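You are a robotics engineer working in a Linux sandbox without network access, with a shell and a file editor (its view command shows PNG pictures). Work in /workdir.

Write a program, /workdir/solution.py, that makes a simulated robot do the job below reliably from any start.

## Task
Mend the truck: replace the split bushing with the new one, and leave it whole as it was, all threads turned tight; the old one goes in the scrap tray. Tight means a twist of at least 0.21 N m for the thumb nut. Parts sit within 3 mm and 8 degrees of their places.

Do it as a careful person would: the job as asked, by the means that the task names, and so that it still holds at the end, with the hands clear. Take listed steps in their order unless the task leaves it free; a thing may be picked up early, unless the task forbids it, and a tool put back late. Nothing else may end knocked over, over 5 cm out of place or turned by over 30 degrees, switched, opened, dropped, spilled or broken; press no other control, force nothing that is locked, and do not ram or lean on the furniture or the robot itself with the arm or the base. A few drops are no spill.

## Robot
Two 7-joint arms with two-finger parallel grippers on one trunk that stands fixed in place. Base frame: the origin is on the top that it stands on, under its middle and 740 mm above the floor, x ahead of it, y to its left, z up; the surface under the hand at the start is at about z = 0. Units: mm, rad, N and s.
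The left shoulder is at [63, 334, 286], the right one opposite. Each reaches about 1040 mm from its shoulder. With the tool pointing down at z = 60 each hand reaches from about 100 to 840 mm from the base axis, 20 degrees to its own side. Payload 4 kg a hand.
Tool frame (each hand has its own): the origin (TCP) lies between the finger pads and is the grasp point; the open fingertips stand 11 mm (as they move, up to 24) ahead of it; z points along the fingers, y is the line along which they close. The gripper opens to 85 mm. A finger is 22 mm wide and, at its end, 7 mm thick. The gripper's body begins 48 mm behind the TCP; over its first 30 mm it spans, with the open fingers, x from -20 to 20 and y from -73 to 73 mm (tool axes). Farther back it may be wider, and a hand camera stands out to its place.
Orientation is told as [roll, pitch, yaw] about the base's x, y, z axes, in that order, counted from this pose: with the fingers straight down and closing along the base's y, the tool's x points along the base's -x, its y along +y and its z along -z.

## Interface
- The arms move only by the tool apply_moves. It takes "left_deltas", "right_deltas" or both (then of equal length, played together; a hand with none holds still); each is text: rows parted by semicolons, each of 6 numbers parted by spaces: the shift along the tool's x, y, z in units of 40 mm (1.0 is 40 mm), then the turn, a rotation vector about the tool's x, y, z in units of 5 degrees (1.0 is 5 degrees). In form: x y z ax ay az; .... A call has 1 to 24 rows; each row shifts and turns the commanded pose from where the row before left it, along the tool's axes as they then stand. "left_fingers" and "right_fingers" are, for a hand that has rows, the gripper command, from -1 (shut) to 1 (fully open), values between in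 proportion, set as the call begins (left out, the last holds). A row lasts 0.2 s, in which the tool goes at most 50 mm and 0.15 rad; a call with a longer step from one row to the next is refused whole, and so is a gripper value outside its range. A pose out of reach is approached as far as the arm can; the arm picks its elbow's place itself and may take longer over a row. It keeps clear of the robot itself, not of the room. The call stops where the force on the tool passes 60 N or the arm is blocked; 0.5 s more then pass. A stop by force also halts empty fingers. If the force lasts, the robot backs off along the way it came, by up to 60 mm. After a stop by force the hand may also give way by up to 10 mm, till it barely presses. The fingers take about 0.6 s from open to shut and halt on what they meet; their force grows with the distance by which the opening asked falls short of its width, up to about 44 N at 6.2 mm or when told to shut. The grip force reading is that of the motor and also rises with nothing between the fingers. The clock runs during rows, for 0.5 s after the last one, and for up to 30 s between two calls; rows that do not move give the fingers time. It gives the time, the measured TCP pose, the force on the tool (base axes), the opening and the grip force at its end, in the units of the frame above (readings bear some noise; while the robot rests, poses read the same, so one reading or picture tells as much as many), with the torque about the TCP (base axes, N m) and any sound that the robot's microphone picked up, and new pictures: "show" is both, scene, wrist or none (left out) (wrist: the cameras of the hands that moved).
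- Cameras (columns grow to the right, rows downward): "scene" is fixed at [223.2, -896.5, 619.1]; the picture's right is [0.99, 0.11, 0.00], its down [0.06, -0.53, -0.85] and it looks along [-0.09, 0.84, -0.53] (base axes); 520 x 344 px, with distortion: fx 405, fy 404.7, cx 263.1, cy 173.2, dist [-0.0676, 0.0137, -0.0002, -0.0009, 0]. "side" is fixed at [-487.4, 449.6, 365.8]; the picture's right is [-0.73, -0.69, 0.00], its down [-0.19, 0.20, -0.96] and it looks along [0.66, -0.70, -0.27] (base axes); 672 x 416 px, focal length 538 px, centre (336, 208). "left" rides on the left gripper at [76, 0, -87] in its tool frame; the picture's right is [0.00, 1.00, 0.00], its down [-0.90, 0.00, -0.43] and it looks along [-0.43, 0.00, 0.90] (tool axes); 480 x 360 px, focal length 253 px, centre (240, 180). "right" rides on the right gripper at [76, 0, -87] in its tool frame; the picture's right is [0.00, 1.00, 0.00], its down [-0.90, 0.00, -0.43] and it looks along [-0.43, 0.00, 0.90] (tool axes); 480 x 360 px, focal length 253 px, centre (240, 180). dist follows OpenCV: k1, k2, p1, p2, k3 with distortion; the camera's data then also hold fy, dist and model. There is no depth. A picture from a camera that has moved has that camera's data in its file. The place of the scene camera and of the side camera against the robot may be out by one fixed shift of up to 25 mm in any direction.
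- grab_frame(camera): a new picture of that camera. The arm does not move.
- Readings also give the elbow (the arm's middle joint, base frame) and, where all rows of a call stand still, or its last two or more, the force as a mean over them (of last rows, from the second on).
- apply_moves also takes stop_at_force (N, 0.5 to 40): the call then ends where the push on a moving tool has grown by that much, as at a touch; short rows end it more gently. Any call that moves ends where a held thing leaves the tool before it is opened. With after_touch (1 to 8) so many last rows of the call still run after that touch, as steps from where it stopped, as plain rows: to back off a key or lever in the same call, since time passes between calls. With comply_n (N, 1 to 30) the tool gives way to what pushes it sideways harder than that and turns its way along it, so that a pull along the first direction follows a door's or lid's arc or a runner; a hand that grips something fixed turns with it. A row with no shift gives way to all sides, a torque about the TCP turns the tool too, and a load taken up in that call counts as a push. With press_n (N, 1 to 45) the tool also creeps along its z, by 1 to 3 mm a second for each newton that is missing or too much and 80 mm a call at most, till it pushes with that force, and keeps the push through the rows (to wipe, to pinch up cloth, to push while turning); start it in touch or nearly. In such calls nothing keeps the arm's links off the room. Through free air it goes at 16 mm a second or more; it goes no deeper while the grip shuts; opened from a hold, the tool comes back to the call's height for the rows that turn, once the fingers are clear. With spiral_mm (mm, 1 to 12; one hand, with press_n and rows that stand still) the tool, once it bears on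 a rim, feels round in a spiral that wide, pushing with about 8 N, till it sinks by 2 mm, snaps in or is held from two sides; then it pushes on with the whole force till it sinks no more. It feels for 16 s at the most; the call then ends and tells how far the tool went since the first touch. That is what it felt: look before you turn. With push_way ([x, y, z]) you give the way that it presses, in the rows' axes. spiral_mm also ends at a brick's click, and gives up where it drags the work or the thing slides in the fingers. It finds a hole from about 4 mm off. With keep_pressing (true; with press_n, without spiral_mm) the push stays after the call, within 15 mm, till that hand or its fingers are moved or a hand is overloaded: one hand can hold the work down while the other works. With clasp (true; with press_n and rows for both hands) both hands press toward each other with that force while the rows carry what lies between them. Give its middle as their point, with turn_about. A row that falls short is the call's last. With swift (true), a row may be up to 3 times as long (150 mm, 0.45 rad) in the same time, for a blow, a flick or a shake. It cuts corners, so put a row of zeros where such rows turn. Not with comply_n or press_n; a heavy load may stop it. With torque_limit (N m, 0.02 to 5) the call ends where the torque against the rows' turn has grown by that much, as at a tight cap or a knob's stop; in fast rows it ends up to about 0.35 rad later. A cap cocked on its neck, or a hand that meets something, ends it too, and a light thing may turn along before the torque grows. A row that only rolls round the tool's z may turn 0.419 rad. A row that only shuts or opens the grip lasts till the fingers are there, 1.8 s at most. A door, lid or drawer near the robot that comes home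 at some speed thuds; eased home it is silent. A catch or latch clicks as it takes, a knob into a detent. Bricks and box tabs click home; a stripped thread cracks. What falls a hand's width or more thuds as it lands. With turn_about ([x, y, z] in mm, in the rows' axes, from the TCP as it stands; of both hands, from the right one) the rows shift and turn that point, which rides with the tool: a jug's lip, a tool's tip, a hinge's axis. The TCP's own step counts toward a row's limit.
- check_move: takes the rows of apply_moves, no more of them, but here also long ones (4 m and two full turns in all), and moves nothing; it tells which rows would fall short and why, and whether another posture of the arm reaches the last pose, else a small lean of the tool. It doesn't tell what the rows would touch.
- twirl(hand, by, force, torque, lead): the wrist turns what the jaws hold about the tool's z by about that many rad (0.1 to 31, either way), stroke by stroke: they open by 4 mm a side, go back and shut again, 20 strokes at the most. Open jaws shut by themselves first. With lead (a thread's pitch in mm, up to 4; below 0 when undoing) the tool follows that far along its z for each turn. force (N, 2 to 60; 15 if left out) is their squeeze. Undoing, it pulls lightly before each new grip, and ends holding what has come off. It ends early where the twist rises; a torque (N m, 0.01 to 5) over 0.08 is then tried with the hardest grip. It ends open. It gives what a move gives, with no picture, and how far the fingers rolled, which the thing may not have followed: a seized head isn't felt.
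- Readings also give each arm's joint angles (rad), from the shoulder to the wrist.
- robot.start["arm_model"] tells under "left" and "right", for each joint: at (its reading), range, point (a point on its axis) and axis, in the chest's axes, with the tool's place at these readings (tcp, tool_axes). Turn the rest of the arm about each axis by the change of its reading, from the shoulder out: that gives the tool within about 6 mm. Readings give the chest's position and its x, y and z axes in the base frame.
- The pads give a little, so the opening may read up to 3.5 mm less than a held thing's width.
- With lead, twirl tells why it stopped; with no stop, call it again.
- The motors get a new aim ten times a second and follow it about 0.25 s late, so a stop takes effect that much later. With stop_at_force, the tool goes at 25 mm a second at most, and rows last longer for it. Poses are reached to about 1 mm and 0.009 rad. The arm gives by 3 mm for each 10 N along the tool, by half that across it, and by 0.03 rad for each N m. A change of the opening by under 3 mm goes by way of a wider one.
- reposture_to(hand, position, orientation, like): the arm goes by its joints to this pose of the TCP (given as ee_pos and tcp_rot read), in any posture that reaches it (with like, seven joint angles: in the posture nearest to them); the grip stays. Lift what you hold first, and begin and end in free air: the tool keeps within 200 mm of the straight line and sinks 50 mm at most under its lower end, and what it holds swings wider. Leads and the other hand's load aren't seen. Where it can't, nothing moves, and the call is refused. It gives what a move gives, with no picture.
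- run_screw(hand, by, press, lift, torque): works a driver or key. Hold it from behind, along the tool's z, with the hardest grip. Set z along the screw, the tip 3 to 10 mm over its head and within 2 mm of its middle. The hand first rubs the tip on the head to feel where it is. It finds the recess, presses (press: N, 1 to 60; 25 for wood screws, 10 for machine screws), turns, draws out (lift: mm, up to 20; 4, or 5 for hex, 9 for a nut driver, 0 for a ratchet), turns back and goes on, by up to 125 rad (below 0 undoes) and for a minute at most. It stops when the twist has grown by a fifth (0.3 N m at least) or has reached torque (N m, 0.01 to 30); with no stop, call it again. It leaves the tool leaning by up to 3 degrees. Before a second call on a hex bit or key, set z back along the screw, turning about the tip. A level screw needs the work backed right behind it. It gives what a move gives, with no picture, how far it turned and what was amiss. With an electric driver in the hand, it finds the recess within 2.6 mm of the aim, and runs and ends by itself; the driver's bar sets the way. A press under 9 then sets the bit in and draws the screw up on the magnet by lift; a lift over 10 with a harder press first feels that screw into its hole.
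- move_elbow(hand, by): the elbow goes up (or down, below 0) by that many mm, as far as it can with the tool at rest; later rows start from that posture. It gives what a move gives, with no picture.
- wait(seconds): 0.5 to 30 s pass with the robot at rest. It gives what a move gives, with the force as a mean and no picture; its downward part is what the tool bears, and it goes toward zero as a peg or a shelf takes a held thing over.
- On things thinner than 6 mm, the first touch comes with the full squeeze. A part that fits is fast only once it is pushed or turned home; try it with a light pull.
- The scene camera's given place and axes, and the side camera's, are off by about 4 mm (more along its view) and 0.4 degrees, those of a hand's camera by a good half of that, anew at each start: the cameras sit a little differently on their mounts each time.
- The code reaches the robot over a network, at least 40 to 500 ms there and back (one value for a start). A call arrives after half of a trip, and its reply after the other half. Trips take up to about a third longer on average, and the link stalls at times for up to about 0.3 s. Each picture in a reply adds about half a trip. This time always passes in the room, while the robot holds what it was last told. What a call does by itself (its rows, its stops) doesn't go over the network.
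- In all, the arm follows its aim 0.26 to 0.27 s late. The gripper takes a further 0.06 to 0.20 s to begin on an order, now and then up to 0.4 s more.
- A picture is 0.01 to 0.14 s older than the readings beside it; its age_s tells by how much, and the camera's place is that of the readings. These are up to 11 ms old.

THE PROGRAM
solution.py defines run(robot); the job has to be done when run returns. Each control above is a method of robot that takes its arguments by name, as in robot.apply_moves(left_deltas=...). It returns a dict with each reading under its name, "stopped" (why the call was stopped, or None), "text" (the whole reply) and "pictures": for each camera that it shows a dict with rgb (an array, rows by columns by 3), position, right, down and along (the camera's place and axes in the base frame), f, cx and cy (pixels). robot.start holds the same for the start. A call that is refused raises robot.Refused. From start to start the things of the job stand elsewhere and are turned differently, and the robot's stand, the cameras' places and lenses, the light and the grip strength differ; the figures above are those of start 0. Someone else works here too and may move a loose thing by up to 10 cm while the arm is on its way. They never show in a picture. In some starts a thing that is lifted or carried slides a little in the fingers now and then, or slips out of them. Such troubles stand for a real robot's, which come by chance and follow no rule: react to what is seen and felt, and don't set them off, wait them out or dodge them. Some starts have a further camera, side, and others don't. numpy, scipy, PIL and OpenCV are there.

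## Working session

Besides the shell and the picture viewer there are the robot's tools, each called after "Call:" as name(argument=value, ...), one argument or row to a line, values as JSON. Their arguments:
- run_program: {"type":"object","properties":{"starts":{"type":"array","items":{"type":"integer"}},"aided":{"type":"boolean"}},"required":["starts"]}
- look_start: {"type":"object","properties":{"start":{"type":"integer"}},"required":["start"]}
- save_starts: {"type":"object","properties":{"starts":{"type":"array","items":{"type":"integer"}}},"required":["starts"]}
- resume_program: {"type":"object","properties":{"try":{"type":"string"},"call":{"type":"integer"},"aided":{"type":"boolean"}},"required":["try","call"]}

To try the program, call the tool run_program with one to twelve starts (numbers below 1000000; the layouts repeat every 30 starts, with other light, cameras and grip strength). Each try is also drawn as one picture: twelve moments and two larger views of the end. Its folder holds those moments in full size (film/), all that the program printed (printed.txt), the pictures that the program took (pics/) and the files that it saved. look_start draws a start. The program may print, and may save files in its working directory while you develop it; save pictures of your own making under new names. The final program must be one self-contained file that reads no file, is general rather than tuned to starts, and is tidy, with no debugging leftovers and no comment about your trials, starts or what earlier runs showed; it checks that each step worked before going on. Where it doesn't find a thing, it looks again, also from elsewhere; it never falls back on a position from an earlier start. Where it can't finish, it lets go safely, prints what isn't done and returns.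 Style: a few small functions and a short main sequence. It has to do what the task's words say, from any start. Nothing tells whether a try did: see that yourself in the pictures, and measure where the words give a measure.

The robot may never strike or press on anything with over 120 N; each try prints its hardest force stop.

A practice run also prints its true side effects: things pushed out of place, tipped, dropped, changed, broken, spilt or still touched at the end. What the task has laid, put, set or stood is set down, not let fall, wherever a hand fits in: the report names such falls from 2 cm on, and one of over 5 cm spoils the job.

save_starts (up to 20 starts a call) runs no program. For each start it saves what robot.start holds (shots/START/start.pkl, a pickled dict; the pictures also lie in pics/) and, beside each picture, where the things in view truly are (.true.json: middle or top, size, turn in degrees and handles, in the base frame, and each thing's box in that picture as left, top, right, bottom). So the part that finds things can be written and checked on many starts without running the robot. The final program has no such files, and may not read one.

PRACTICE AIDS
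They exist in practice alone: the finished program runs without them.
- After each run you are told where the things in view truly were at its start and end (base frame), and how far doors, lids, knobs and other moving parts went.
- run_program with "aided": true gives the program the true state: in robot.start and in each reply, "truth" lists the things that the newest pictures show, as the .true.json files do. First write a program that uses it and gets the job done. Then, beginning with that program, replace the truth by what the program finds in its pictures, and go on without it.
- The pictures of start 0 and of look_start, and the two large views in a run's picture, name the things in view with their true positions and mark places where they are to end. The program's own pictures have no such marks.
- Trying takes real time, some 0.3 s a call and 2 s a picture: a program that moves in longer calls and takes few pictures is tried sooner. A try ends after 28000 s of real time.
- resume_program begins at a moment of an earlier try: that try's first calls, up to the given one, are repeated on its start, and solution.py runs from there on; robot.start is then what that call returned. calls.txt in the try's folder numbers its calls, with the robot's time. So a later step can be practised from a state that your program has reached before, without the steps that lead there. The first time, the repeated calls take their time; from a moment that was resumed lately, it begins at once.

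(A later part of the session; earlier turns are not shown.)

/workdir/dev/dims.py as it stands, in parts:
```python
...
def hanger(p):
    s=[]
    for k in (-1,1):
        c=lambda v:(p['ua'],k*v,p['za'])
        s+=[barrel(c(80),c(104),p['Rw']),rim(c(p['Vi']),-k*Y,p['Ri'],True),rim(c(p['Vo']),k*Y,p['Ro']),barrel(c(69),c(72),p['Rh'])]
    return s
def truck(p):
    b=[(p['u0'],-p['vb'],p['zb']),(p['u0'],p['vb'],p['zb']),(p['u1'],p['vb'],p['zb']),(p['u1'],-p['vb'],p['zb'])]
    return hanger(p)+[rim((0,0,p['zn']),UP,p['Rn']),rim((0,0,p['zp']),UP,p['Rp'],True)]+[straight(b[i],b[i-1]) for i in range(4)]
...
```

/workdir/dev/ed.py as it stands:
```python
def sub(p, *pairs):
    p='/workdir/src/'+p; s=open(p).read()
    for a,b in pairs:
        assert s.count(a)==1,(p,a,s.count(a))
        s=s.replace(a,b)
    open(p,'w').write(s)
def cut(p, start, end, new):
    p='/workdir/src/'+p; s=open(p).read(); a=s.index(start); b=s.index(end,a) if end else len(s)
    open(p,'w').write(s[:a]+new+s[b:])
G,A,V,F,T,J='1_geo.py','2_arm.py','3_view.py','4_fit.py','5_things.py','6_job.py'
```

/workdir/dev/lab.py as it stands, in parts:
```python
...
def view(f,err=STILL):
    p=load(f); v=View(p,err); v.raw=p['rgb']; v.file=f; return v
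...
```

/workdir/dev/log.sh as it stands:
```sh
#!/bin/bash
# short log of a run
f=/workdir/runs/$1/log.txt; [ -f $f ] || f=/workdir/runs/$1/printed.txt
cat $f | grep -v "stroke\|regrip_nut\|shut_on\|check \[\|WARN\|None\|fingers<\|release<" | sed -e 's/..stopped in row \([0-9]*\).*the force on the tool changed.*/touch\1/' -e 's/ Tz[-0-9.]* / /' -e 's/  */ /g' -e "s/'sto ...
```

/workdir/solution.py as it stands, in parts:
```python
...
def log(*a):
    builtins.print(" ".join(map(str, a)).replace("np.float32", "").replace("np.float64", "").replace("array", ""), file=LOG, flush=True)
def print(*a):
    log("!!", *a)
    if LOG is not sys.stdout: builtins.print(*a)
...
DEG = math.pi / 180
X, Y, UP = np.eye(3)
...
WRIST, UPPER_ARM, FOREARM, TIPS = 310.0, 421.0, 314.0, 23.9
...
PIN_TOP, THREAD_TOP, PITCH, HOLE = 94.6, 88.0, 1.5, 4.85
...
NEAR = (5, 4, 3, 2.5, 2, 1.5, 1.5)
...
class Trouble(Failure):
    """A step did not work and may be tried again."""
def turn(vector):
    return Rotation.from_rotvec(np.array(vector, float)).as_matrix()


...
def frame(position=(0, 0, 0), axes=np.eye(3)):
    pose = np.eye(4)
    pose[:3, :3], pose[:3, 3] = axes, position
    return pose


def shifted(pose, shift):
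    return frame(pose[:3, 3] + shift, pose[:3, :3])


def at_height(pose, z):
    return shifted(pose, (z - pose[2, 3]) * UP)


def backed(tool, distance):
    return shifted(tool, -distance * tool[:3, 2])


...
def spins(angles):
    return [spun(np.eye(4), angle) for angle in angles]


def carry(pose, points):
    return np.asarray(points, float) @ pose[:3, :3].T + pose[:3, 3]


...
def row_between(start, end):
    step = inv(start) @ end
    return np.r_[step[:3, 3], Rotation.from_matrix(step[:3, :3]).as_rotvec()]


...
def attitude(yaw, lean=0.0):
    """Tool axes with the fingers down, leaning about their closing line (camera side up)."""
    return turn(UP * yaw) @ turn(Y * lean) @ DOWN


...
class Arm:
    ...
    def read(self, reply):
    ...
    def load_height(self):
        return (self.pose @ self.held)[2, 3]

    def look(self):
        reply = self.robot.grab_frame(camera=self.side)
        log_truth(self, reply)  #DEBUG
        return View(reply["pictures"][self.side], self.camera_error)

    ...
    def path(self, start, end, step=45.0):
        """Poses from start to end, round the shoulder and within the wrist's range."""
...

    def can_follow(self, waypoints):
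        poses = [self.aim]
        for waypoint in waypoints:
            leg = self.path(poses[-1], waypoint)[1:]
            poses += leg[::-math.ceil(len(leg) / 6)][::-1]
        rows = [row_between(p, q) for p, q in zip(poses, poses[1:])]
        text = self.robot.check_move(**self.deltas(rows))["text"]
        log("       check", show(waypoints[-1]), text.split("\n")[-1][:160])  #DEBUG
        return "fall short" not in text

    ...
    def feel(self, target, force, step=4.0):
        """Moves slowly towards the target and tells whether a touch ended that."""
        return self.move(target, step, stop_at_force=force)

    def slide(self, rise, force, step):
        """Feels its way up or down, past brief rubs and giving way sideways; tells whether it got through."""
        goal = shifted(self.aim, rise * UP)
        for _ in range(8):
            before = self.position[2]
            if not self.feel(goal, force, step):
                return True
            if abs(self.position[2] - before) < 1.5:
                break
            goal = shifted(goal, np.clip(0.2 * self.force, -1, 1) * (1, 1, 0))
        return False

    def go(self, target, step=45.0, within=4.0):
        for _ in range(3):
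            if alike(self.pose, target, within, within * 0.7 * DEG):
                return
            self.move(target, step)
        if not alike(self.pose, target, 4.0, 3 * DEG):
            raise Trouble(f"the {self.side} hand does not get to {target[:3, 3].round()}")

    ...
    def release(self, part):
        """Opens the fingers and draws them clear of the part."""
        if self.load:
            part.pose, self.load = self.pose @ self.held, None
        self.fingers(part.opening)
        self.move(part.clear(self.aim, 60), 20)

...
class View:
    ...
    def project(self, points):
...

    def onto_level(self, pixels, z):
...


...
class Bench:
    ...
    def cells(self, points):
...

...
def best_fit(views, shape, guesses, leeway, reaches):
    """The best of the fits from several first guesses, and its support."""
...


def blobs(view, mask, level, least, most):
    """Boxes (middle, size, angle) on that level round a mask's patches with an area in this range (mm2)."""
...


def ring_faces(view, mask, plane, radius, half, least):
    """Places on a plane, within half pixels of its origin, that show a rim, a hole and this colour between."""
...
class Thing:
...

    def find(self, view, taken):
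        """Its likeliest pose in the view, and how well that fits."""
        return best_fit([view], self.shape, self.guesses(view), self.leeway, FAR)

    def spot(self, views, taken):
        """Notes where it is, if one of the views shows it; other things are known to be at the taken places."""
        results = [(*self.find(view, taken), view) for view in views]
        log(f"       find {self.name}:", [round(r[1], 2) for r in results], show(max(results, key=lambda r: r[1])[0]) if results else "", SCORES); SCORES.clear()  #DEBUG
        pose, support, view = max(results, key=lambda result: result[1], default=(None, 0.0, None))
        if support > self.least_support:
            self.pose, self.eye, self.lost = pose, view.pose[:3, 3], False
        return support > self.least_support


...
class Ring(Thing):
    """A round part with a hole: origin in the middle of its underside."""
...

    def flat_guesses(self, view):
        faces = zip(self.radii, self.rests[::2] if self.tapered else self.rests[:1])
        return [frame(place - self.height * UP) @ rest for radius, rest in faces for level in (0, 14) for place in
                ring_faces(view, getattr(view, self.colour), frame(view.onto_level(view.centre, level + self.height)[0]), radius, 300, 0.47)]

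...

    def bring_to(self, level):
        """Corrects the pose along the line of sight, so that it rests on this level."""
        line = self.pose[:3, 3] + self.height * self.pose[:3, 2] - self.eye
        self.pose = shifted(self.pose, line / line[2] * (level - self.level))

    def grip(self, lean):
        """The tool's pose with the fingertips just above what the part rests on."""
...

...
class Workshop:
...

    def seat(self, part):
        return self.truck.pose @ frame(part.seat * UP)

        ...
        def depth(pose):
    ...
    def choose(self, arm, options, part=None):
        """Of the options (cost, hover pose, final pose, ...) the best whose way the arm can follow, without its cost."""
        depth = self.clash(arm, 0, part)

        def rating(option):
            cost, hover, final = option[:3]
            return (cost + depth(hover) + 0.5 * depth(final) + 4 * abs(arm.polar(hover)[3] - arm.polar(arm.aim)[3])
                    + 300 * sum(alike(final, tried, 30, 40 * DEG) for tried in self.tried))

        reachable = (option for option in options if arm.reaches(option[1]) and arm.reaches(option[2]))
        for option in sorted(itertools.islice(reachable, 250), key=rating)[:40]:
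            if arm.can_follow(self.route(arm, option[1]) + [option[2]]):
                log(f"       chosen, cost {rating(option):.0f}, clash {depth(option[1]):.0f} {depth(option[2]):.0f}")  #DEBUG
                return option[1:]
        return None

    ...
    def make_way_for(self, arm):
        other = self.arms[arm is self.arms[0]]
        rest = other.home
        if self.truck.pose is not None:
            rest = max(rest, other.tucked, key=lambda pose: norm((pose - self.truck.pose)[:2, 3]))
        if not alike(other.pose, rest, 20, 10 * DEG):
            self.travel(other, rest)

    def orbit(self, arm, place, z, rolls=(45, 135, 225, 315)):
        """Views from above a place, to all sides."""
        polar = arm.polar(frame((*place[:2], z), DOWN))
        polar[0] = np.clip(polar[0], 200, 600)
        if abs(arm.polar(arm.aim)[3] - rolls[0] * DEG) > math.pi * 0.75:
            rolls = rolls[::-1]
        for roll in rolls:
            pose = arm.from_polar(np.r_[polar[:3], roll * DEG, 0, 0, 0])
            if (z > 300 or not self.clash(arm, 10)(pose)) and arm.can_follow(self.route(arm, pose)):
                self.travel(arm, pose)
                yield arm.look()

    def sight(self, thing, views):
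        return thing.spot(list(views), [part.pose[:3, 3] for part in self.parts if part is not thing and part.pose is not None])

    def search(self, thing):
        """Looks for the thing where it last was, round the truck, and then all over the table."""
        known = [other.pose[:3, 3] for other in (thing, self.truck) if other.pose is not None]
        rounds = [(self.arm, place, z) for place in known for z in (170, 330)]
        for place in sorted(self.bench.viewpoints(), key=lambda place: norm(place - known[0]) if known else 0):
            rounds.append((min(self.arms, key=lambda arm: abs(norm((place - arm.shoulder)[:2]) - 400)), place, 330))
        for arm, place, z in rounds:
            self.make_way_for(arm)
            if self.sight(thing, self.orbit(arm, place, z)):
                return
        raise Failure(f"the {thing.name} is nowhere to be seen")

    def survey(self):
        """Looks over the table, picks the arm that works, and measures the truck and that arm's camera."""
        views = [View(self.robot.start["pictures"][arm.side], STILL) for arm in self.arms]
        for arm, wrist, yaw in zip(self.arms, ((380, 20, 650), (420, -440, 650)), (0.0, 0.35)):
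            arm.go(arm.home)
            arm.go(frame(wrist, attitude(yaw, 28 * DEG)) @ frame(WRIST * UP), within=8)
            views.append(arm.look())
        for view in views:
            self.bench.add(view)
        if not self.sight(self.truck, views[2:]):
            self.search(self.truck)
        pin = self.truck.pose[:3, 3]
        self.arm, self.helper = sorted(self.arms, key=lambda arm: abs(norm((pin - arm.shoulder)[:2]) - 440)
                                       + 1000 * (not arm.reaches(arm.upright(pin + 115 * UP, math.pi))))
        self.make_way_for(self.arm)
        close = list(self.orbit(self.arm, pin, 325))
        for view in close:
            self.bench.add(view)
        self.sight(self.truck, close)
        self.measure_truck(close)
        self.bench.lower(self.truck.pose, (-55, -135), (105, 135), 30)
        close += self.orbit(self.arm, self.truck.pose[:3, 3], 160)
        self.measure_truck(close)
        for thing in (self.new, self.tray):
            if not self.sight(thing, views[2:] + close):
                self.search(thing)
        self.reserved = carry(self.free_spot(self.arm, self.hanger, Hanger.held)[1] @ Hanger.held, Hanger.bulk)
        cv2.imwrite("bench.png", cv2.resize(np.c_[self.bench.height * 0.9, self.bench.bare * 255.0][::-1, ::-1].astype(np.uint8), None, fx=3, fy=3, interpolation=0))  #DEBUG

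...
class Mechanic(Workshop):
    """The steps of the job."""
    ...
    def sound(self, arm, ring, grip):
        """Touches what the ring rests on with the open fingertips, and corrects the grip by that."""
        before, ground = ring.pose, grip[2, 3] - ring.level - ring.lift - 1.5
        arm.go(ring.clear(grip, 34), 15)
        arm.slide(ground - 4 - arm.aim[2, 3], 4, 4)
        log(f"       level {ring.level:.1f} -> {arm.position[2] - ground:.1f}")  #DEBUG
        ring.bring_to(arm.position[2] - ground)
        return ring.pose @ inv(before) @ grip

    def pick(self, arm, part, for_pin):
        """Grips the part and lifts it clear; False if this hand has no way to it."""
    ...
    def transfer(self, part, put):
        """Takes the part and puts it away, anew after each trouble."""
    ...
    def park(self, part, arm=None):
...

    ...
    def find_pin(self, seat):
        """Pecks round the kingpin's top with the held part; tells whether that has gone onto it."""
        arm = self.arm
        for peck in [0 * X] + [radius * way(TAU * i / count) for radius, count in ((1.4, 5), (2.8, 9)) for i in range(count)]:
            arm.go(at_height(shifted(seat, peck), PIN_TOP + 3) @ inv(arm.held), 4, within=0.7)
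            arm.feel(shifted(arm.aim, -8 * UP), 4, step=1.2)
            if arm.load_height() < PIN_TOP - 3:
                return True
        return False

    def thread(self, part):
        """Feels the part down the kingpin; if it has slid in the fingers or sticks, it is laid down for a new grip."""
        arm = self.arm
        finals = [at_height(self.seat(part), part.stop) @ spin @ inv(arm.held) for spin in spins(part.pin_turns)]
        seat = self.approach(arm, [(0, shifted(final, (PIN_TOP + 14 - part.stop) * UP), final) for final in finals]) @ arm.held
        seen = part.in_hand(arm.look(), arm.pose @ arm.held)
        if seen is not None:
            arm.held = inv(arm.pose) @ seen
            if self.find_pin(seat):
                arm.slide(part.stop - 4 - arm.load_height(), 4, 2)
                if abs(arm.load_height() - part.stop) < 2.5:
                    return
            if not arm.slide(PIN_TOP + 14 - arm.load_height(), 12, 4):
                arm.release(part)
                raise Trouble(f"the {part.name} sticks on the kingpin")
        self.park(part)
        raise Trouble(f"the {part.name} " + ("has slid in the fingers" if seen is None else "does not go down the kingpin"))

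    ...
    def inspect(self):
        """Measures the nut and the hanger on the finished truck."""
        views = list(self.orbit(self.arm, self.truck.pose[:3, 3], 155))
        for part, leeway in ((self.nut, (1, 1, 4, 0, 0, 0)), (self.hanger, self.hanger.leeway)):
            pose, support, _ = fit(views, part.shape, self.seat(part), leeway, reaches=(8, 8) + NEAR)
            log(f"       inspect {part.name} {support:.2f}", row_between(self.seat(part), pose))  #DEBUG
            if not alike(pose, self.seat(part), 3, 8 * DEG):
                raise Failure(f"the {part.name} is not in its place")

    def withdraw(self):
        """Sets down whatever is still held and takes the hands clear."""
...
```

```bash
cd /workdir; dev/log.sh 019_start42 | cut -c1-230; echo; dev/log.sh 019_start37 | awk '/== scrap/{f=1} f' | grep -A8 "set_down" | head -20 | cut -c1-230; grep -h "inspect " runs/019_*/log.txt | grep -v "<"
```

```text
== find the truck, the new bushing and the scrap tray
 1.4 survey l 3 [539.2 -57.1 350.5] e[-1.1 0.3 0.5] y-0.1 t0.1 F[-0.8 0.1 0.3] w85.0 
 3.9 survey l 9 [233.9 17.4 377. ] e[-0.6 -2.6 0.7] y0.2 t27.8 F[-0.2 0.2 1.3] w85.0 
 look new[390, -525, 8]y167t0 hanger[328, -379, 67]y-45t0 cone[311, -396, 67]y-45t0 washer[311, -396, 76]y-45t0 nut[311, -396, 87]y-45t0 split[311, -396, 48]y-45t0
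 5.3 survey r 2 [ 417.1 -467.9 349.4] e[-1.1 -0.9 -0.6] y-0.0 t0.1 F[-0.5 -0.2 -0.2] w85.0 
 7.2 survey r 6 [ 284.5 -489.7 376.2] e[ 1.2 0.2 -0.1] y20.0 t28.0 F[0.3 0.1 0.2] w85.0 
 look new[390, -525, 8]y167t0 hanger[328, -379, 67]y-45t0 cone[311, -396, 67]y-45t0 washer[311, -396, 76]y-45t0 nut[311, -396, 87]y-45t0 split[311, -396, 48]y-45t0
 10.2 travel<make_way_for l 9 [542.6 -53.8 348.6] e[ 2.3 3.6 -1.4] y-0.2 t0.3 F[-0.2 -0.1 0.8] w85.0 
 11.3 travel<make_way_for l 2 [541.3 -56.6 349.7] e[ 1. 0.8 -0.3] y-0.2 t0.2 F[-0.1 -0.3 0.6] w85.0 
 14.3 travel<orbit r 0 [ 283.6 -489.7 375.8] e[-0.1 0.1 -0.5] y19.9 t28.1 F[0.6 0. 0.4] w85.0 
 19.0 travel<orbit r 20 [ 20.1 88.2 376.2] e[ 0.1 -1.8 -0.1] y140.5 t0.3 F[-0.8 0.4 -0.9] w85.0 
 21.6 travel<orbit r 0 [ 19.5 89.6 375.9] e[-0.5 0.1 -0.3] y140.4 t0.2 F[ 0.3 -1.5 -0.4] w85.0 
 22.9 travel<orbit r 3 [ 20.7 89.4 328.9] e[ 0.7 -0.6 -1.1] y140.4 t0.2 F[ 0. -0.8 0.2] w85.0 
 look new[390, -525, 8]y167t0 hanger[328, -379, 67]y-45t0 cone[311, -396, 67]y-45t0 washer[311, -396, 76]y-45t0 nut[311, -396, 87]y-45t0 split[311, -396, 48]y-45t0
 26.4 travel<orbit r 12 [ 19.8 90.3 330.1] e[-0.2 0.3 0.1] y-129.8 t0.2 F[ 0.3 -0.5 0. ] w85.0 
 look new[390, -525, 8]y167t0 hanger[328, -379, 67]y-45t0 cone[311, -396, 67]y-45t0 washer[311, -396, 76]y-45t0 nut[311, -396, 87]y-45t0 split[311, -396, 48]y-45t0
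 29.9 travel<orbit r 12 [ 19.6 89.6 329.9] e[-0.4 -0.4 -0.1] y-39.6 t0.2 F[-0.5 0.1 -0.5] w85.0 
 look new[390, -525, 8]y167t0 hanger[328, -379, 67]y-45t0 cone[311, -396, 67]y-45t0 washer[311, -396, 76]y-45t0 nut[311, -396, 87]y-45t0 split[311, -396, 48]y-45t0
 33.5 travel<orbit r 12 [ 20.1 90.1 330.1] e[0.1 0.1 0.1] y50.3 t0.3 F[-0.3 -0.8 0.3] w85.0 
 look new[390, -525, 8]y167t0 hanger[328, -379, 67]y-45t0 cone[311, -396, 67]y-45t0 washer[311, -396, 76]y-45t0 nut[311, -396, 87]y-45t0 split[311, -396, 48]y-45t0
 34.9 travel<make_way_for r 2 [ 20.2 90. 350.3] e[ 0.2 -0. 0.3] y50.7 t0.2 F[-0.1 -0.5 0. ] w85.0 
 38.1 travel<make_way_for r 0 [ 20.2 89.8 350.1] e[ 0.1 -0.2 0. ] y50.7 t0.3 F[-0.5 -0.2 -1.2] w85.0 
 43.6 travel<make_way_for r 24 [371.5 -72.8 350.4] e[0.8 0.1 0.4] y-146.6 t0.3 F[-0.9 0.7 -0.7] w85.0 
 45.1 travel<make_way_for r 24 [381.5 -87.5 343.7] e[-48.2 350.4 -5.9] y-161.0 t4.8 F[-6.8 2. 5.8] w85.0 ['the left forearm leant on something, up to 5 N', , 'stopped in row 5 (left hand): the force o
 50.5 travel<make_way_for r 24 [ 410.9 -470.5 343.6] e[-7.3 -3.5 -6.4] y-1.6 t0.2 F[ 0.4 -0.8 0.5] w85.0 []
 51.4 travel<make_way_for r 1 [ 411.2 -470.4 343.6] e[-4.8 -2.3 -4.5] y-1.5 t0.2 F[-0.5 0.2 -0.5] w85.0 []
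 52.5 travel<make_way_for r 2 [ 412.9 -468.9 345.8] e[-5.3 -1.9 -4.2] y-1.0 t0.2 F[ 0.3 -0.5 0.3] w85.0 []
!! Stopped: the right hand does not get to [ 418. -467. 350.]. Not done: find the truck, the new bushing and the scrap tray; take off the thumb nut; take off the thick washer; take off the cone bushin
 53.6 withdraw l 2 [529.9 -59. 297.8] e[-10.7 -1.8 -51.9] y2.5 t9.0 F[ 0.1 -0.3 -0.1] w85.0 []
 54.6 withdraw r 2 [ 412.8 -469.2 342.7] e[-3.8 -1.6 -3.1] y-1.0 t0.2 F[ 0.3 0. -0.3] w85.0 []

 355.1 set_down<scrap r 4 [ 36.1 -138.6 60.9] e[-0.1 0.4 -0.2] y-140.1 t20.1 F[-0.3 0.5 0.1] w24.8 H[ 0.5 -0.1 16.8]t25 
 357.9 slide<set_down r 11 [ 36.6 -137.8 31.6] e[0.5 1.1 8.5] y-140.1 t20.2 F[ 0.1 -0.4 0.1] w24.8 H[ 0.9 0.1 16.3]t23 touch9
 359.1 slide<set_down r 4 [ 36.6 -137.7 31.6] e[0.4 1.2 8.5] y-140.1 t20.1 F[-0.5 0.4 -0.2] w24.8 H[ 0.8 0.2 16.3]t23 touch2
 look new[393, -313, 8]y-118t0 hanger[320, -509, 28]y0t25 cone[461, -419, 6]y122t0 washer[259, -20, 3]y33t0 nut[221, -121, 8]y34t0 split[32, -142, 12]y130t0
 find split bushing: [(0.65)] [-229.8 -237.9 11.3] [-119.4 90. 0. ] [0.45, 0.3]
!! Trying again: the split bushing is not in the tray.
 365.9 travel<make_way_for r 8 [ 34.7 -136.9 375. ] e[-2.3 1.3 0.4] y-140.0 t19.9 F[-1. -0.6 -0.7] w42.0 
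 371.5 travel<make_way_for r 24 [ 399.5 -422.5 373.3] e[0.9 0.7 0.5] y24.4 t2.0 F[0. 0. 0.5] w41.7 
 373.1 travel<make_way_for r 4 [ 395. -487.3 376.5] e[ 0.3 -0. 1.8] y-0.0 t0.1 F[-0.2 -0.9 -0.3] w41.7 
!! Trying again: no hand gets at the split bushing.
!! Trying again: no hand gets at the split bushing.
       inspect thumb nut 0.78 [-0.11  0.17 -0.81  0.    0.   -0.  ]
       inspect wheel hanger 0.64 [ 0.88 -0.13 -0.59  0.   -0.02 -0.  ]
       inspect thumb nut 0.75 [-0.32 -0.04 -0.21  0.    0.   -0.  ]
       inspect wheel hanger 0.64 [ 1.    0.23 -0.59  0.   -0.02 -0.01]
       inspect thumb nut 0.66 [ 0.18 -0.18 -1.71  0.    0.    0.  ]
       inspect wheel hanger 0.68 [ 0.76 -0.31  0.24  0.    0.   -0.01]
       inspect thumb nut 0.78 [-0.37 -0.04 -0.54  0.    0.    0.  ]
       inspect wheel hanger 0.63 [ 1.13 -0.22 -1.51 -0.   -0.05  0.  ]
       inspect thumb nut 0.69 [ 0.13 -0.33 -1.12  0.    0.   -0.  ]
       inspect wheel hanger 0.68 [ 0.68 -0.06  0.25  0.    0.01 -0.01]
       inspect thumb nut 0.71 [-0.16  0.12 -0.61  0.    0.   -0.  ]
       inspect wheel hanger 0.67 [ 2.47  0.08 -3.79  0.   -0.11 -0.01]
```

```bash
cd /workdir && dev/log.sh 019_start34 | awk '/== mount the new/{f=1} /== mount the wheel/{f=0} f' | grep -v "find_pin" | cut -c1-200 | head -70; echo; dev/log.sh 019_start44 | grep -B8 -A6 "missed" | cut -c1-200
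```

```text
== mount the new bushing
 chosen, cost 50, clash 0 65
 374.0 travel<hover_over r 7 [ 18.3 -139.6 332. ] e[-0.6 0.3 0.7] y-180.0 t30.0 F[ 0.2 0.1 -0.4] w41.6 
 379.9 travel<hover_over r 24 [ 512.9 -135.3 321.6] e[ 0.3 2. -1.6] y142.4 t12.9 F[-0.1 0.5 -0.5] w41.6 
 384.5 travel<hover_over r 15 [ 516.6 -650.7 330.4] e[ 2.6 3.2 -0. ] y120.3 t5.0 F[ 0. -0.6 -0.6] w41.6 
 387.9 travel<hover_over r 0 [ 514.8 -652.5 330.6] e[0. 0.5 0.2] y119.9 t4.8 F[-0.6 -0.4 -0.3] w41.6 
 390.9 travel<hover_over r 7 [ 512.7 -655.7 85.4] e[-0.2 -1.2 -0.3] y119.9 t5.0 F[-0.1 0.4 -0.4] w41.6 
 look new[507, -648, 18]y177t0 hanger[360, -509, 28]y0t25 cone[640, -541, 6]y-59t0 washer[661, -421, 3]y-58t0 nut[561, -460, 8]y-168t0 split[30, -140, 12]y90t0
 find new bushing: [(0.93)] [ 506.4 -647.4 8.5] [0. 0. 0.] [[0.89], [0.89]]
 394.3 sound<pick r 3 [ 504.5 -644.5 68.8] e[-0.9 1.1 0.3] y119.9 t5.0 F[ 0.8 -0.9 0.7] w41.6 
 396.9 slide<sound r 14 [ 506.2 -645.3 42.6] e[ 1.1 -0. 23.3] y119.9 t5.0 F[-0.1 -0.3 0.8] w41.6 touch9
 398.2 slide<sound r 7 [ 506.1 -645.2 42.6] e[ 1. 0.1 23.3] y119.9 t5.0 F[ 0.1 -0.1 0.5] w41.6 touch2
 level 8.5 -> 19.3
 399.9 pick<take r 4 [ 507.9 -651.5 50.8] e[-0.2 -1.1 -0.5] y119.9 t5.0 F[-1.1 0. -0.5] w41.6 
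 401.2 pick<take r 2 [ 507.8 -651.3 50.6] e[-0.3 -0.9 -0.7] y119.9 t5.0 F[ 0.2 0.2 -0.4] w41.6 
 402.5 pick<take r 2 [ 507.8 -650.3 51.6] e[-0.3 0.1 0.3] y119.9 t5.0 F[-0.3 0.7 -0.6] w41.6 
 404.0 pick<take r 3 [ 507.8 -650.4 45.8] e[-0.3 0. 0.5] y119.9 t5.0 F[-0.7 -0.4 -0.2] w41.6 
 408.0 slide<pick r 6 [ 507.6 -650.2 71. ] e[-0.4 0.2 0.5] y120.2 t5.0 F[ 0. -0.2 -0.2] w24.6 H[-5.2 0.2 28.7]t1 
 chosen, cost 7, clash 0 0
 411.0 travel<approach r 5 [ 507.5 -650.7 225.1] e[-0.4 -0.3 -0.3] y120.2 t5.0 F[-0.9 -0.1 -0.4] w24.6 H[-5.5 -0.1 27.7]t1 
 414.2 travel<approach r 11 [ 276.1 -359.4 223.1] e[-1. -0.1 -2.3] y45.3 t4.8 F[-0.1 0.2 -0.7] w24.6 H[-5.4 0.4 27.7]t1 
 415.7 travel<approach r 3 [ 276.9 -360.1 133.5] e[-0.2 -0.8 -1.9] y45.2 t4.8 F[0.3 0.5 0. ] w24.6 H[-5.4 0. 28.2]t1 
 look new[279, -358, 105]y102t1 hanger[360, -509, 28]y0t25 cone[640, -541, 6]y-59t0 washer[661, -421, 3]y-58t0 nut[561, -460, 8]y-168t0 split[30, -140, 12]y90t0
 grip new bushing [([-1.3, 0.4])] [[0.54]]
!! Trying again: the right hand does not get to [ 281. -361. 124.].
 chosen, cost 0, clash 0 0
 495.8 travel<approach r 2 [ 280.7 -360.2 136. ] e[ 2.3 -1.4 0.6] y45.0 t5.0 F[-0.4 -1. -0.1] w24.5 H[-4.1 0.2 26.7]t13 
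 look new[282, -359, 108]y110t13 hanger[360, -509, 28]y0t25 cone[640, -541, 6]y-59t0 washer[661, -421, 3]y-58t0 nut[561, -460, 8]y-168t0 split[30, -140, 12]y90t0
 grip new bushing [([-0. , -0.4])] [[0.39]]
 579.1 slide<thread r 4 [ 278.1 -360.3 135.3] e[ 0.4 -0.4 -0.1] y44.9 t5.4 F[-0.5 0.2 -0.1] w24.0 H[-2.6 -0.1 26.2]t23 
 chosen, cost 89, clash 0 19
 581.8 travel<park r 6 [ 277.8 -362.5 348.1] e[-0. -2.5 2.7] y44.9 t5.4 F[-1.1 -0.3 0.3] w24.0 H[-2.9 -0.2 25.9]t23 
 586.3 travel<park r 18 [136.1 -78.1 346.1] e[-0.2 1.5 0.7] y179.9 t5.0 F[-0.3 -0.5 -0.6] w24.0 H[-2.4 -0.1 26. ]t23 
 588.8 travel<park r 8 [136.3 -78.1 60.4] e[-0. 1.5 -1.4] y179.9 t5.1 F[ 0.1 -0.6 -0.2] w24.0 H[-2.6 -0.1 26.3]t23 
 591.3 slide<set_down r 11 [136.3 -79.5 38.2] e[-0. -0.3 14.8] y179.9 t5.0 F[ 0.1 -0.9 1.5] w24.0 H[-2.6 -0.5 26.1]t23 touch8
 592.5 slide<set_down r 5 [136.4 -79.5 38.2] e[ 0.1 -0.1 14.8] y179.9 t5.0 F[0.1 0.3 0.7] w24.0 H[-2.7 -0.5 26.1]t23 touch2
 look new[138, -79, 8]y-109t0 hanger[360, -509, 28]y0t25 cone[640, -541, 6]y-59t0 washer[661, -421, 3]y-58t0 nut[561, -460, 8]y-168t0 split[30, -140, 12]y90t0
 find new bushing: [(0.94)] [137.3 -79.4 -0.1] [0. 0. 0.] [[0.95], [0.9]]
!! Trying again: the new bushing does not go down the kingpin.
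 chosen, cost 74, clash 40 40
 598.4 travel<hover_over r 3 [134.9 -80. 188.3] e[-1.7 -0.4 -0.1] y179.9 t5.1 F[-0.1 -0.7 0. ] w42.1 
 601.0 travel<hover_over r 0 [136.3 -79.8 187.4] e[ 0.2 -0.1 -1. ] y179.9 t5.0 F[ 0.2 0.2 -0.8] w42.1 
 603.7 travel<hover_over r 9 [135.9 -77.6 186.7] e[-0.3 -0. -1.7] y120.0 t5.0 F[-0.2 0.3 0. ] w42.1 
 605.4 travel<hover_over r 4 [138. -79.1 85.6] e[ 1.8 -1.5 -0.3] y120.1 t5.0 F[-0.1 -0.2 -0.1] w42.1 
 look new[138, -79, 8]y-109t0 hanger[360, -509, 28]y0t25 cone[640, -541, 6]y-59t0 washer[661, -421, 3]y-58t0 nut[561, -460, 8]y-168t0 split[30, -140, 12]y90t0
 find new bushing: [(0.98)] [137.5 -79.2 -0. ] [0. 0. 0.] [[0.94], [0.88]]
 608.8 sound<pick r 3 [137.1 -76.6 60.6] e[0.6 0.8 0.6] y120.1 t5.0 F[-0.7 1.4 -0.5] w42.1 
 612.0 slide<sound r 12 [136.8 -76.9 23.3] e[0.1 0.3 4. ] y120.1 t5.0 F[-0.3 -0.8 0.3] w42.1 touch12
 613.3 slide<sound r 3 [136.9 -76.7 23.3] e[0.3 0.6 4. ] y120.1 t5.0 F[-0.6 0. 0.7] w42.1 touch2
 level -0.0 -> 0.0
 615.0 pick<take r 4 [135.7 -77.1 31.7] e[-0.8 0.3 -0.3] y120.1 t5.0 F[-0.3 -0.4 0. ] w42.1 
 616.5 pick<take r 3 [135.9 -78.3 25.6] e[-0.6 -0.9 -0.4] y120.1 t5.0 F[-0.5 0.5 -0.2] w42.1 
 620.6 slide<pick r 6 [136.3 -77.3 51.5] e[-0. 0.4 0.6] y120.1 t5.0 F[-0.5 1.1 -0.3] w24.8 H[ 0.2 0.2 18.6]t0 
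 chosen, cost 0, clash 0 0
 623.5 travel<approach r 8 [138.2 -78.4 344.8] e[ 1.9 -0.8 0.4] y120.1 t5.0 F[ 0.1 0.5 -0.8] w24.8 H[ 0.2 0.1 17.9]t0 
 626.6 travel<approach r 11 [ 274.4 -359.9 343.7] e[-2.3 -0.2 -0.7] y45.0 t4.8 F[ 0.3 0.6 -0.2] w24.8 H[ 0.3 0.2 17.8]t1 
 628.7 travel<approach r 6 [ 275.5 -357.5 134.4] e[-1.2 2.2 0. ] y45.0 t4.9 F[-0.5 -0.4 -1. ] w24.8 H[-0.2 -0.7 18.5]t0 
 look new[275, -359, 116]y176t0 hanger[360, -509, 28]y0t25 cone[640, -541, 6]y-59t0 washer[661, -421, 3]y-58t0 nut[561, -460, 8]y-168t0 split[30, -140, 12]y90t0
 grip new bushing [([-0.9, 0. ])] [[0.71]]
 641.7 slide<thread r 24 [ 277.4 -359.2 67.6] e[ 0.3 0.3 -0.2] y45.0 t5.1 F[-2.7 0. 0.3] w24.8 H[-0.1 0.4 18.7]t0 
 643.1 slide<thread r 4 [ 277.4 -359.5 65.8] e[0.3 0. 3.9] y45.0 t5.0 F[ 0.1 -1.3 0.8] w24.8 H[ 0.5 -0. 17.9]t0 touch3
 644.5 slide<thread r 3 [ 277.4 -359.5 65.8] e[0.3 0.3 3.9] y45.0 t5.0 F[-0.5 0.5 0.4] w24.8 H[ 0.5 -0. 17.9]t0 touch2

 look new[346, -431, 48]y-43t1 hanger[365, -414, 66]y-45t3 cone[346, -431, 67]y-41t3 washer[346, -432, 77]y-43t3 nut[302, -200, 8]y-112t0 split[97, -213, 12]y86t0
 find thumb nut: [(0.95)] [ 302.1 -200.6 1.5] [0. 0. 0.] [[0.87], [0.69]]
 512.6 sound<pick r 3 [ 301.4 -200.5 66.8] e[-0.7 0.1 0.4] y-90.2 t0.4 F[ 0.2 -0.7 0.7] w41.7 
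 516.1 slide<sound r 14 [ 302.5 -201.1 22.2] e[ 0.6 -0.5 3.8] y-90.2 t0.0 F[1.1 0.5 0.5] w41.7 touch14
 517.2 slide<sound r 2 [ 302.7 -201.1 22.2] e[ 0.6 -0.6 3.8] y-90.2 t0.0 F[0. 0.3 0.7] w41.7 touch2
 level 1.5 -> -0.2
 518.9 pick<take r 5 [ 302. -201.3 36.5] e[-0.1 0.1 -0.2] y-90.2 t0.1 F[-0.3 0.3 0.5] w41.7 
 520.2 pick<take r 3 [ 302.3 -201.1 30.1] e[ 0.2 0.3 -0.6] y-90.2 t0.0 F[0.8 0.4 0.3] w41.7 
!! Trying again: the fingers have missed the thumb nut.
 525.6 travel<orbit r 3 [ 302.7 -200.8 170.4] e[0.3 0.7 0.4] y-89.9 t0.1 F[ 0.4 -0.3 -0.3] w41.4 
 528.4 travel<orbit r 10 [ 302.5 -201.6 169.9] e[ 0.4 -0.2 -0.1] y-16.9 t0.2 F[ 0.5 -0.2 -0.1] w41.4 
 look new[346, -431, 48]y-43t1 hanger[365, -414, 66]y-45t3 cone[346, -431, 67]y-41t3 washer[346, -432, 77]y-43t3 nut[271, -151, 8]y-113t0 split[97, -213, 12]y86t0
 531.4 travel<orbit r 0 [ 302.1 -201.8 170. ] e[-0.1 -0.3 0. ] y-16.9 t0.2 F[-0.5 0.2 0.2] w41.4 
 534.5 travel<orbit r 12 [ 302.1 -201.5 170. ] e[-0. -0.1 -0. ] y-107.2 t0.1 F[-0.9 0.6 -0.1] w41.4 
 look new[346, -431, 48]y-43t1 hanger[365, -414, 66]y-45t3 cone[346, -431, 67]y-41t3 washer[346, -432, 77]y-43t3 nut[271, -151, 8]y-113t0 split[97, -213, 12]y86t0
```

```bash
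cd /workdir && dev/log.sh 019_start49 | awk '/== mount the cone/{f=1} f' | head -32 | tail -21 | cut -c1-170; python3 - <<'EOF'
import cv2,numpy as np
ims=[cv2.imread(f'/workdir/runs/019_start{s}/bench.png') for s in (34,37,58)]
cv2.imwrite('/workdir/viz/s.png',np.vstack([i[60:390] for i in ims]))
EOF
```

```text
 426.0 slide<sound r 2 [ 357.4 -497.8 23. ] e[-0.4 -0.6 3.7] y-60.1 t5.0 F[ 0. -0.6 0.3] w42.5 touch2
 level 0.8 -> -0.3
 427.4 pick<take r 4 [ 358.3 -497.5 31. ] e[-0.1 0.1 -0.7] y-60.1 t5.1 F[-0.5 -0.3 0.7] w42.5 
 428.7 pick<take r 3 [ 358.9 -497.5 25.6] e[ 0.5 0.1 -0.1] y-60.1 t5.0 F[0.2 0.6 0. ] w42.5 
 432.2 slide<pick r 6 [ 357.8 -497.1 51.5] e[-0.7 0.4 0.8] y-60.1 t5.1 F[ 0.1 0.1 -0.8] w23.6 H[-0.5 0.1 19.6]t1 
 chosen, cost 8, clash 0 2
 433.8 travel<approach r 4 [ 360.1 -498.4 164.3] e[ 1.8 -1. -0.1] y-60.1 t5.1 F[-1. 0. 0.1] w23.6 H[-0.1 -0. 19.4]t0 
 436.6 travel<approach r 10 [ 274.9 -357.9 164.3] e[-2. 0.5 -0.1] y-134.5 t4.9 F[ 0.6 0. -0.6] w23.6 H[-1.2 0.2 19.5]t1 
 437.7 travel<approach r 2 [ 276.4 -358.3 133.7] e[-0.5 0.1 -0.7] y-134.5 t4.9 F[0.4 0.5 0.3] w23.6 H[-0.5 0.2 19.8]t1 
 look new[276, -360, 48]y172t2 hanger[294, -343, 66]y-45t3 cone[275, -360, 114]y-43t1 washer[459, -461, 3]y-59t0 nut[279, -498, 8]y177t0 split[29, -138, 12]y92t0
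 grip cone bushing [([ 0.4, -0.4])] [[0.68]]
 439.4 find_pin<thread r 4 [ 276.9 -359.1 124.3] e[-0.7 -0.4 0.8] y-135.0 t5.4 F[-0.2 0.9 0.7] w23.6 H[-0.9 -0.1 19.5]t0 
 440.5 find_pin<thread r 2 [ 276.9 -359. 124.2] e[-0.7 -0.3 0.7] y-135.0 t5.4 F[-0.5 -0.5 -0.4] w23.6 H[-0.9 -0. 19.4]t0 
 441.6 find_pin<thread r 2 [ 277.9 -358.3 123. ] e[ 0.3 0.4 -0.5] y-135.0 t5.4 F[0.2 0.2 0.3] w23.6 H[-0.8 -0.2 19.2]t0 
 443.8 find_pin<thread r 8 [ 277.9 -358.5 115.8] e[0.2 0.1 0.5] y-135.0 t5.4 F[-1.3 -0.2 -0.5] w23.6 H[-0.5 -0.4 19.9]t0 
 445.9 slide<thread r 18 [ 277.6 -358.4 106.7] e[-0.2 0.2 24.2] y-134.6 t5.1 F[-0.7 0.2 0.4] w23.6 H[-0.5 0. 19.8]t1 touch7
 448.3 slide<thread r 14 [ 277.6 -358.4 94.4] e[-0. 0.1 11.9] y-134.6 t5.3 F[-1.2 -1.6 -0.2] w23.6 H[-0.5 -0. 19.5]t1 touch9
 449.3 slide<thread r 7 [ 277.5 -358.3 94. ] e[ 0.1 0.5 11.5] y-134.7 t5.3 F[-0.1 -3.3 -0.1] w23.6 H[-0.4 0.1 20.1]t0 touch2
 452.4 slide<thread r 12 [ 278.7 -357.5 134.4] e[ 1.2 0.8 -0.1] y-135.1 t5.5 F[ 0.4 -0.7 -0.5] w23.6 H[-0.4 -0.1 19.5]t0 
 chosen, cost 62, clash 0 0
 454.2 travel<park r 4 [ 278.3 -356.5 256.1] e[0.4 1.6 1.6] y-135.2 t5.5 F[0.1 0. 0.3] w23.6 H[-0.1 0.1 19.2]t1 
```

View /workdir/viz/s.png

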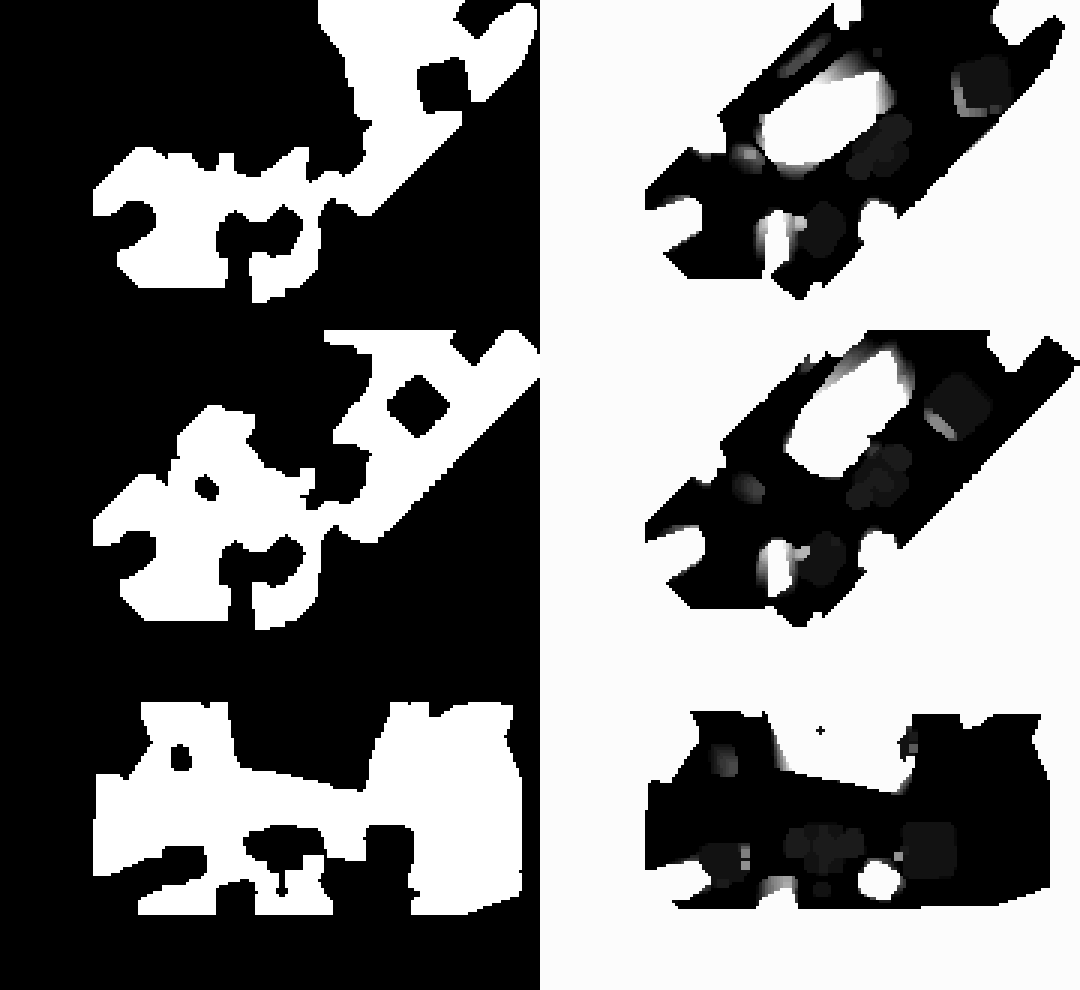

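```bash
cd /workdir && python3 - <<'EOF'
exec(open('/workdir/dev/ed.py').read())
cut(A,'    def slide(','    def go(','''    def slide(self, rise, force, step):
        """Feels its way up or down, past brief rubs and giving way sideways; tells whether it got through."""
        goal = self.aim[2, 3] + rise
        for _ in range(8):
            before = self.position[2]
            if not self.feel(at_height(shifted(self.aim, np.clip(0.3 * self.force, -1, 1)), goal), force, step):
                return True
            if abs(self.position[2] - before) < 1.5:
                break
        return False

''')
cut(A,'    def can_follow(','        rows = [row_between(p, q) for p, q in zip(poses, poses[1:])]\n        text','''    def can_follow(self, waypoints, other):
        """Whether the arm can go this way, and keeps clear of the other arm's hand on it."""
        poses = [self.aim]
        for waypoint in waypoints:
            leg = self.path(poses[-1], waypoint)[1:]
            if min(norm((backed(pose, back) - other.pose)[:2, 3]) for pose in leg for back in (0, WRIST)) < 190:
                return False
            poses += leg[::-math.ceil(len(leg) / 6)][::-1]
''')
sub(J,('''    def seat(self, part):''','''    def other(self, arm):
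        return self.arms[arm is self.arms[0]]

    def seat(self, part):'''),
('''        for option in sorted(itertools.islice(reachable, 250), key=rating)[:40]:
            if arm.can_follow(self.route(arm, option[1]) + [option[2]]):
                log(f"       chosen, cost {rating(option):.0f}, clash {depth(option[1]):.0f} {depth(option[2]):.0f}")  #DEBUG
''','''        routed = [(option, self.route(arm, option[1])) for option in sorted(itertools.islice(reachable, 250), key=rating)[:60]]
        for option, route in sorted(routed, key=lambda pair: rating(pair[0]) + 0.2 * pair[1][0][2, 3]):
            if arm.can_follow(route + [option[2]], self.other(arm)):
                log(f"       chosen, cost {rating(option):.0f}, clash {depth(option[1]):.0f} {depth(option[2]):.0f} top {route[0][2, 3]:.0f}")  #DEBUG
'''),
('''        other = self.arms[arm is self.arms[0]]
        rest = other.home
        if self.truck.pose is not None:
            rest = max(rest, other.tucked, key''','''        other = self.other(arm)
        rest = other.tucked
        if self.truck.pose is not None:
            rest = max(rest, other.home, key'''),
('arm.can_follow(self.route(arm, pose)):','arm.can_follow(self.route(arm, pose), self.other(arm)):'),
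('''        return thing.spot(list(views), [part.pose[:3, 3] for part in self.parts if part is not thing and part.pose is not None])
''','''        """Notes where the thing is, if one of the views shows it on the table and apart from the other parts."""
        taken = [part.pose for part in self.parts if part is not thing and part.pose is not None]

        def possible(pose):
            return self.bench.inland[self.bench.cells(pose[:, 3])] > 0 and all(norm((pose - other)[:2, 3]) > 14 for other in taken)
        return thing.spot(list(views), possible)
'''),
('key=lambda arm: abs(norm((place - arm.shoulder)[:2]) - 400)), place','key=lambda arm: norm(place - arm.shoulder)), place'),
('''            arm.go(frame(wrist, attitude(yaw, 28 * DEG)) @ frame(WRIST * UP), within=8)
            views.append(arm.look())
''','''            for lean in (5 * DEG, 28 * DEG):
                arm.go(frame(wrist, attitude(yaw, lean)) @ frame(WRIST * UP), within=8)
                views.append(arm.look())
'''),
('''        log(f"       level {ring.level:.1f} -> {arm.position[2] - ground:.1f}")  #DEBUG
''','''        log(f"       level {ring.level:.1f} -> {arm.position[2] - ground:.1f}")  #DEBUG
        if arm.position[2] - ground > max(ring.level, 0) + 5:
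            arm.release(ring)
            raise Trouble(f"something beside the {ring.name} is in the fingers' way")
'''),
('''        arm = self.arm
        for peck in''','''        arm = self.arm
        if not arm.slide(PIN_TOP + 3 - arm.load_height(), 5, 3):
            return False
        for peck in'''),
('''                arm.slide(part.stop - 4 - arm.load_height(), 4, 2)
                if abs(arm.load_height() - part.stop) < 2.5:
                    return
''','''                for force in (4, 5, 7):
                    arm.slide(part.stop - 4 - arm.load_height(), force, 2)
                    if abs(arm.load_height() - part.stop) < 2.5:
                        return
'''),
('(self.hanger, self.hanger.leeway))','(self.hanger, (3, 3, 3, 0.03, 0.01, 0.1)))'))
sub(T,('def find(self, view, taken):\n        """Its','def find(self, view, possible):\n        """Its'),
('''    def spot(self, views, taken):
        """Notes where it is, if one of the views shows it; other things are known to be at the taken places."""
        results = [(*self.find(view, taken), view) for view in views]''','''    def spot(self, views, possible):
        results = [(*self.find(view, possible), view) for view in views]'''))
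cut(T,'    def flat_guesses','    def bring_to','''    def flat_guesses(self, view, mask, middle, half):
        faces = zip(self.radii, self.rests[::2] if self.tapered else self.rests[:1])
        return [frame(place - self.height * UP) @ rest for radius, rest in faces for level in (0, 14) for place in
                ring_faces(view, mask, frame(view.onto_level(middle, level + self.height)[0]), radius, half, 0.47)]

    def side_guesses(self, view, mask):
        boxes = blobs(view, mask, self.width / 2, 200, 1000) if self.height > 10 else []
        return [frame((*box[0], 0), turn(UP * yaw)) @ self.rests[1]
                for box in boxes for yaw in self.turns[:12 if self.tapered else 6]]

    def find(self, view, possible):
        """Seeks it by its shape where it last was, then by its colour all over the view: flat, or on its side."""
        colour, guesses = getattr(view, self.colour), []
        if self.pose is not None and not self.lost:
            guesses = self.flat_guesses(view, np.ones(colour.shape), view.project(carry(self.pose, self.height / 2 * UP)), 30)
        guesses = list(filter(possible, guesses)) or filter(possible, self.flat_guesses(view, colour, view.centre, 300))
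        pose, support = best_fit([view], self.shape, guesses, (5, 5, 12, 0, 0, 0), NEAR)
        if support > self.least_support:
            return pose, support
        guesses = filter(possible, self.side_guesses(view, colour))
        pose, support = best_fit([view], self.shape, guesses, (3, 6, 6, 0.3, 0, 0), (7,) + NEAR)
        return pose, support - 0.12

''')
EOF
cat src/*.py > solution.py
cat > dev/x2.py <<'EOF'


def tumble(job, part, quarter):
    """Experiment: lays the part on its side (from upright) or upside down (from its side)."""
    arm = job.arm
    grips, lying = Ring.grips, Ring.lying
    def bad_grips(self):
        if self.tumbles == 0:
            return [(lean, spins(self.turns), inv(self.grip(lean))) for lean in (-30 * DEG, 60 * DEG)]
        return [(lean, spins([0]), inv(spin @ self.grip(lean)) @ self.rests[1]) for lean, spin in zip((60 * DEG, -30 * DEG), spins([math.pi, 0]))]
    Ring.grips, Ring.lying = bad_grips, property(lambda self: self.rests[quarter])
    try:
        job.tried = []
        job.pick(arm, part, False)
        job.park(part)
    finally:
        Ring.grips, Ring.lying = grips, lying
    views = list(job.orbit(arm, part.pose[:3, 3], 170)) + list(job.orbit(arm, part.pose[:3, 3] + (60, 60, 0), 330, (135, 315)))
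    part.lost = True
    job.sight(part, views)


def run(robot):
    job = Mechanic(robot)
    job.survey()
    for part in (job.new, job.nut, job.washer, job.cone):
        log("==", part.name)
        try:
            if part is not job.new:
                job.transfer(part, job.park)
            if part is not job.washer:
                tumble(job, part, 1)
                if part is job.cone:
                    tumble(job, part, 2)
                log("== righting")
                job.transfer(part, job.park)
        except Failure as failure:
            print("FAILED", failure)
            job.withdraw()
    job.withdraw()
EOF
cat src/*.py dev/x2.py > solution.py
```

```text
(no output)
```

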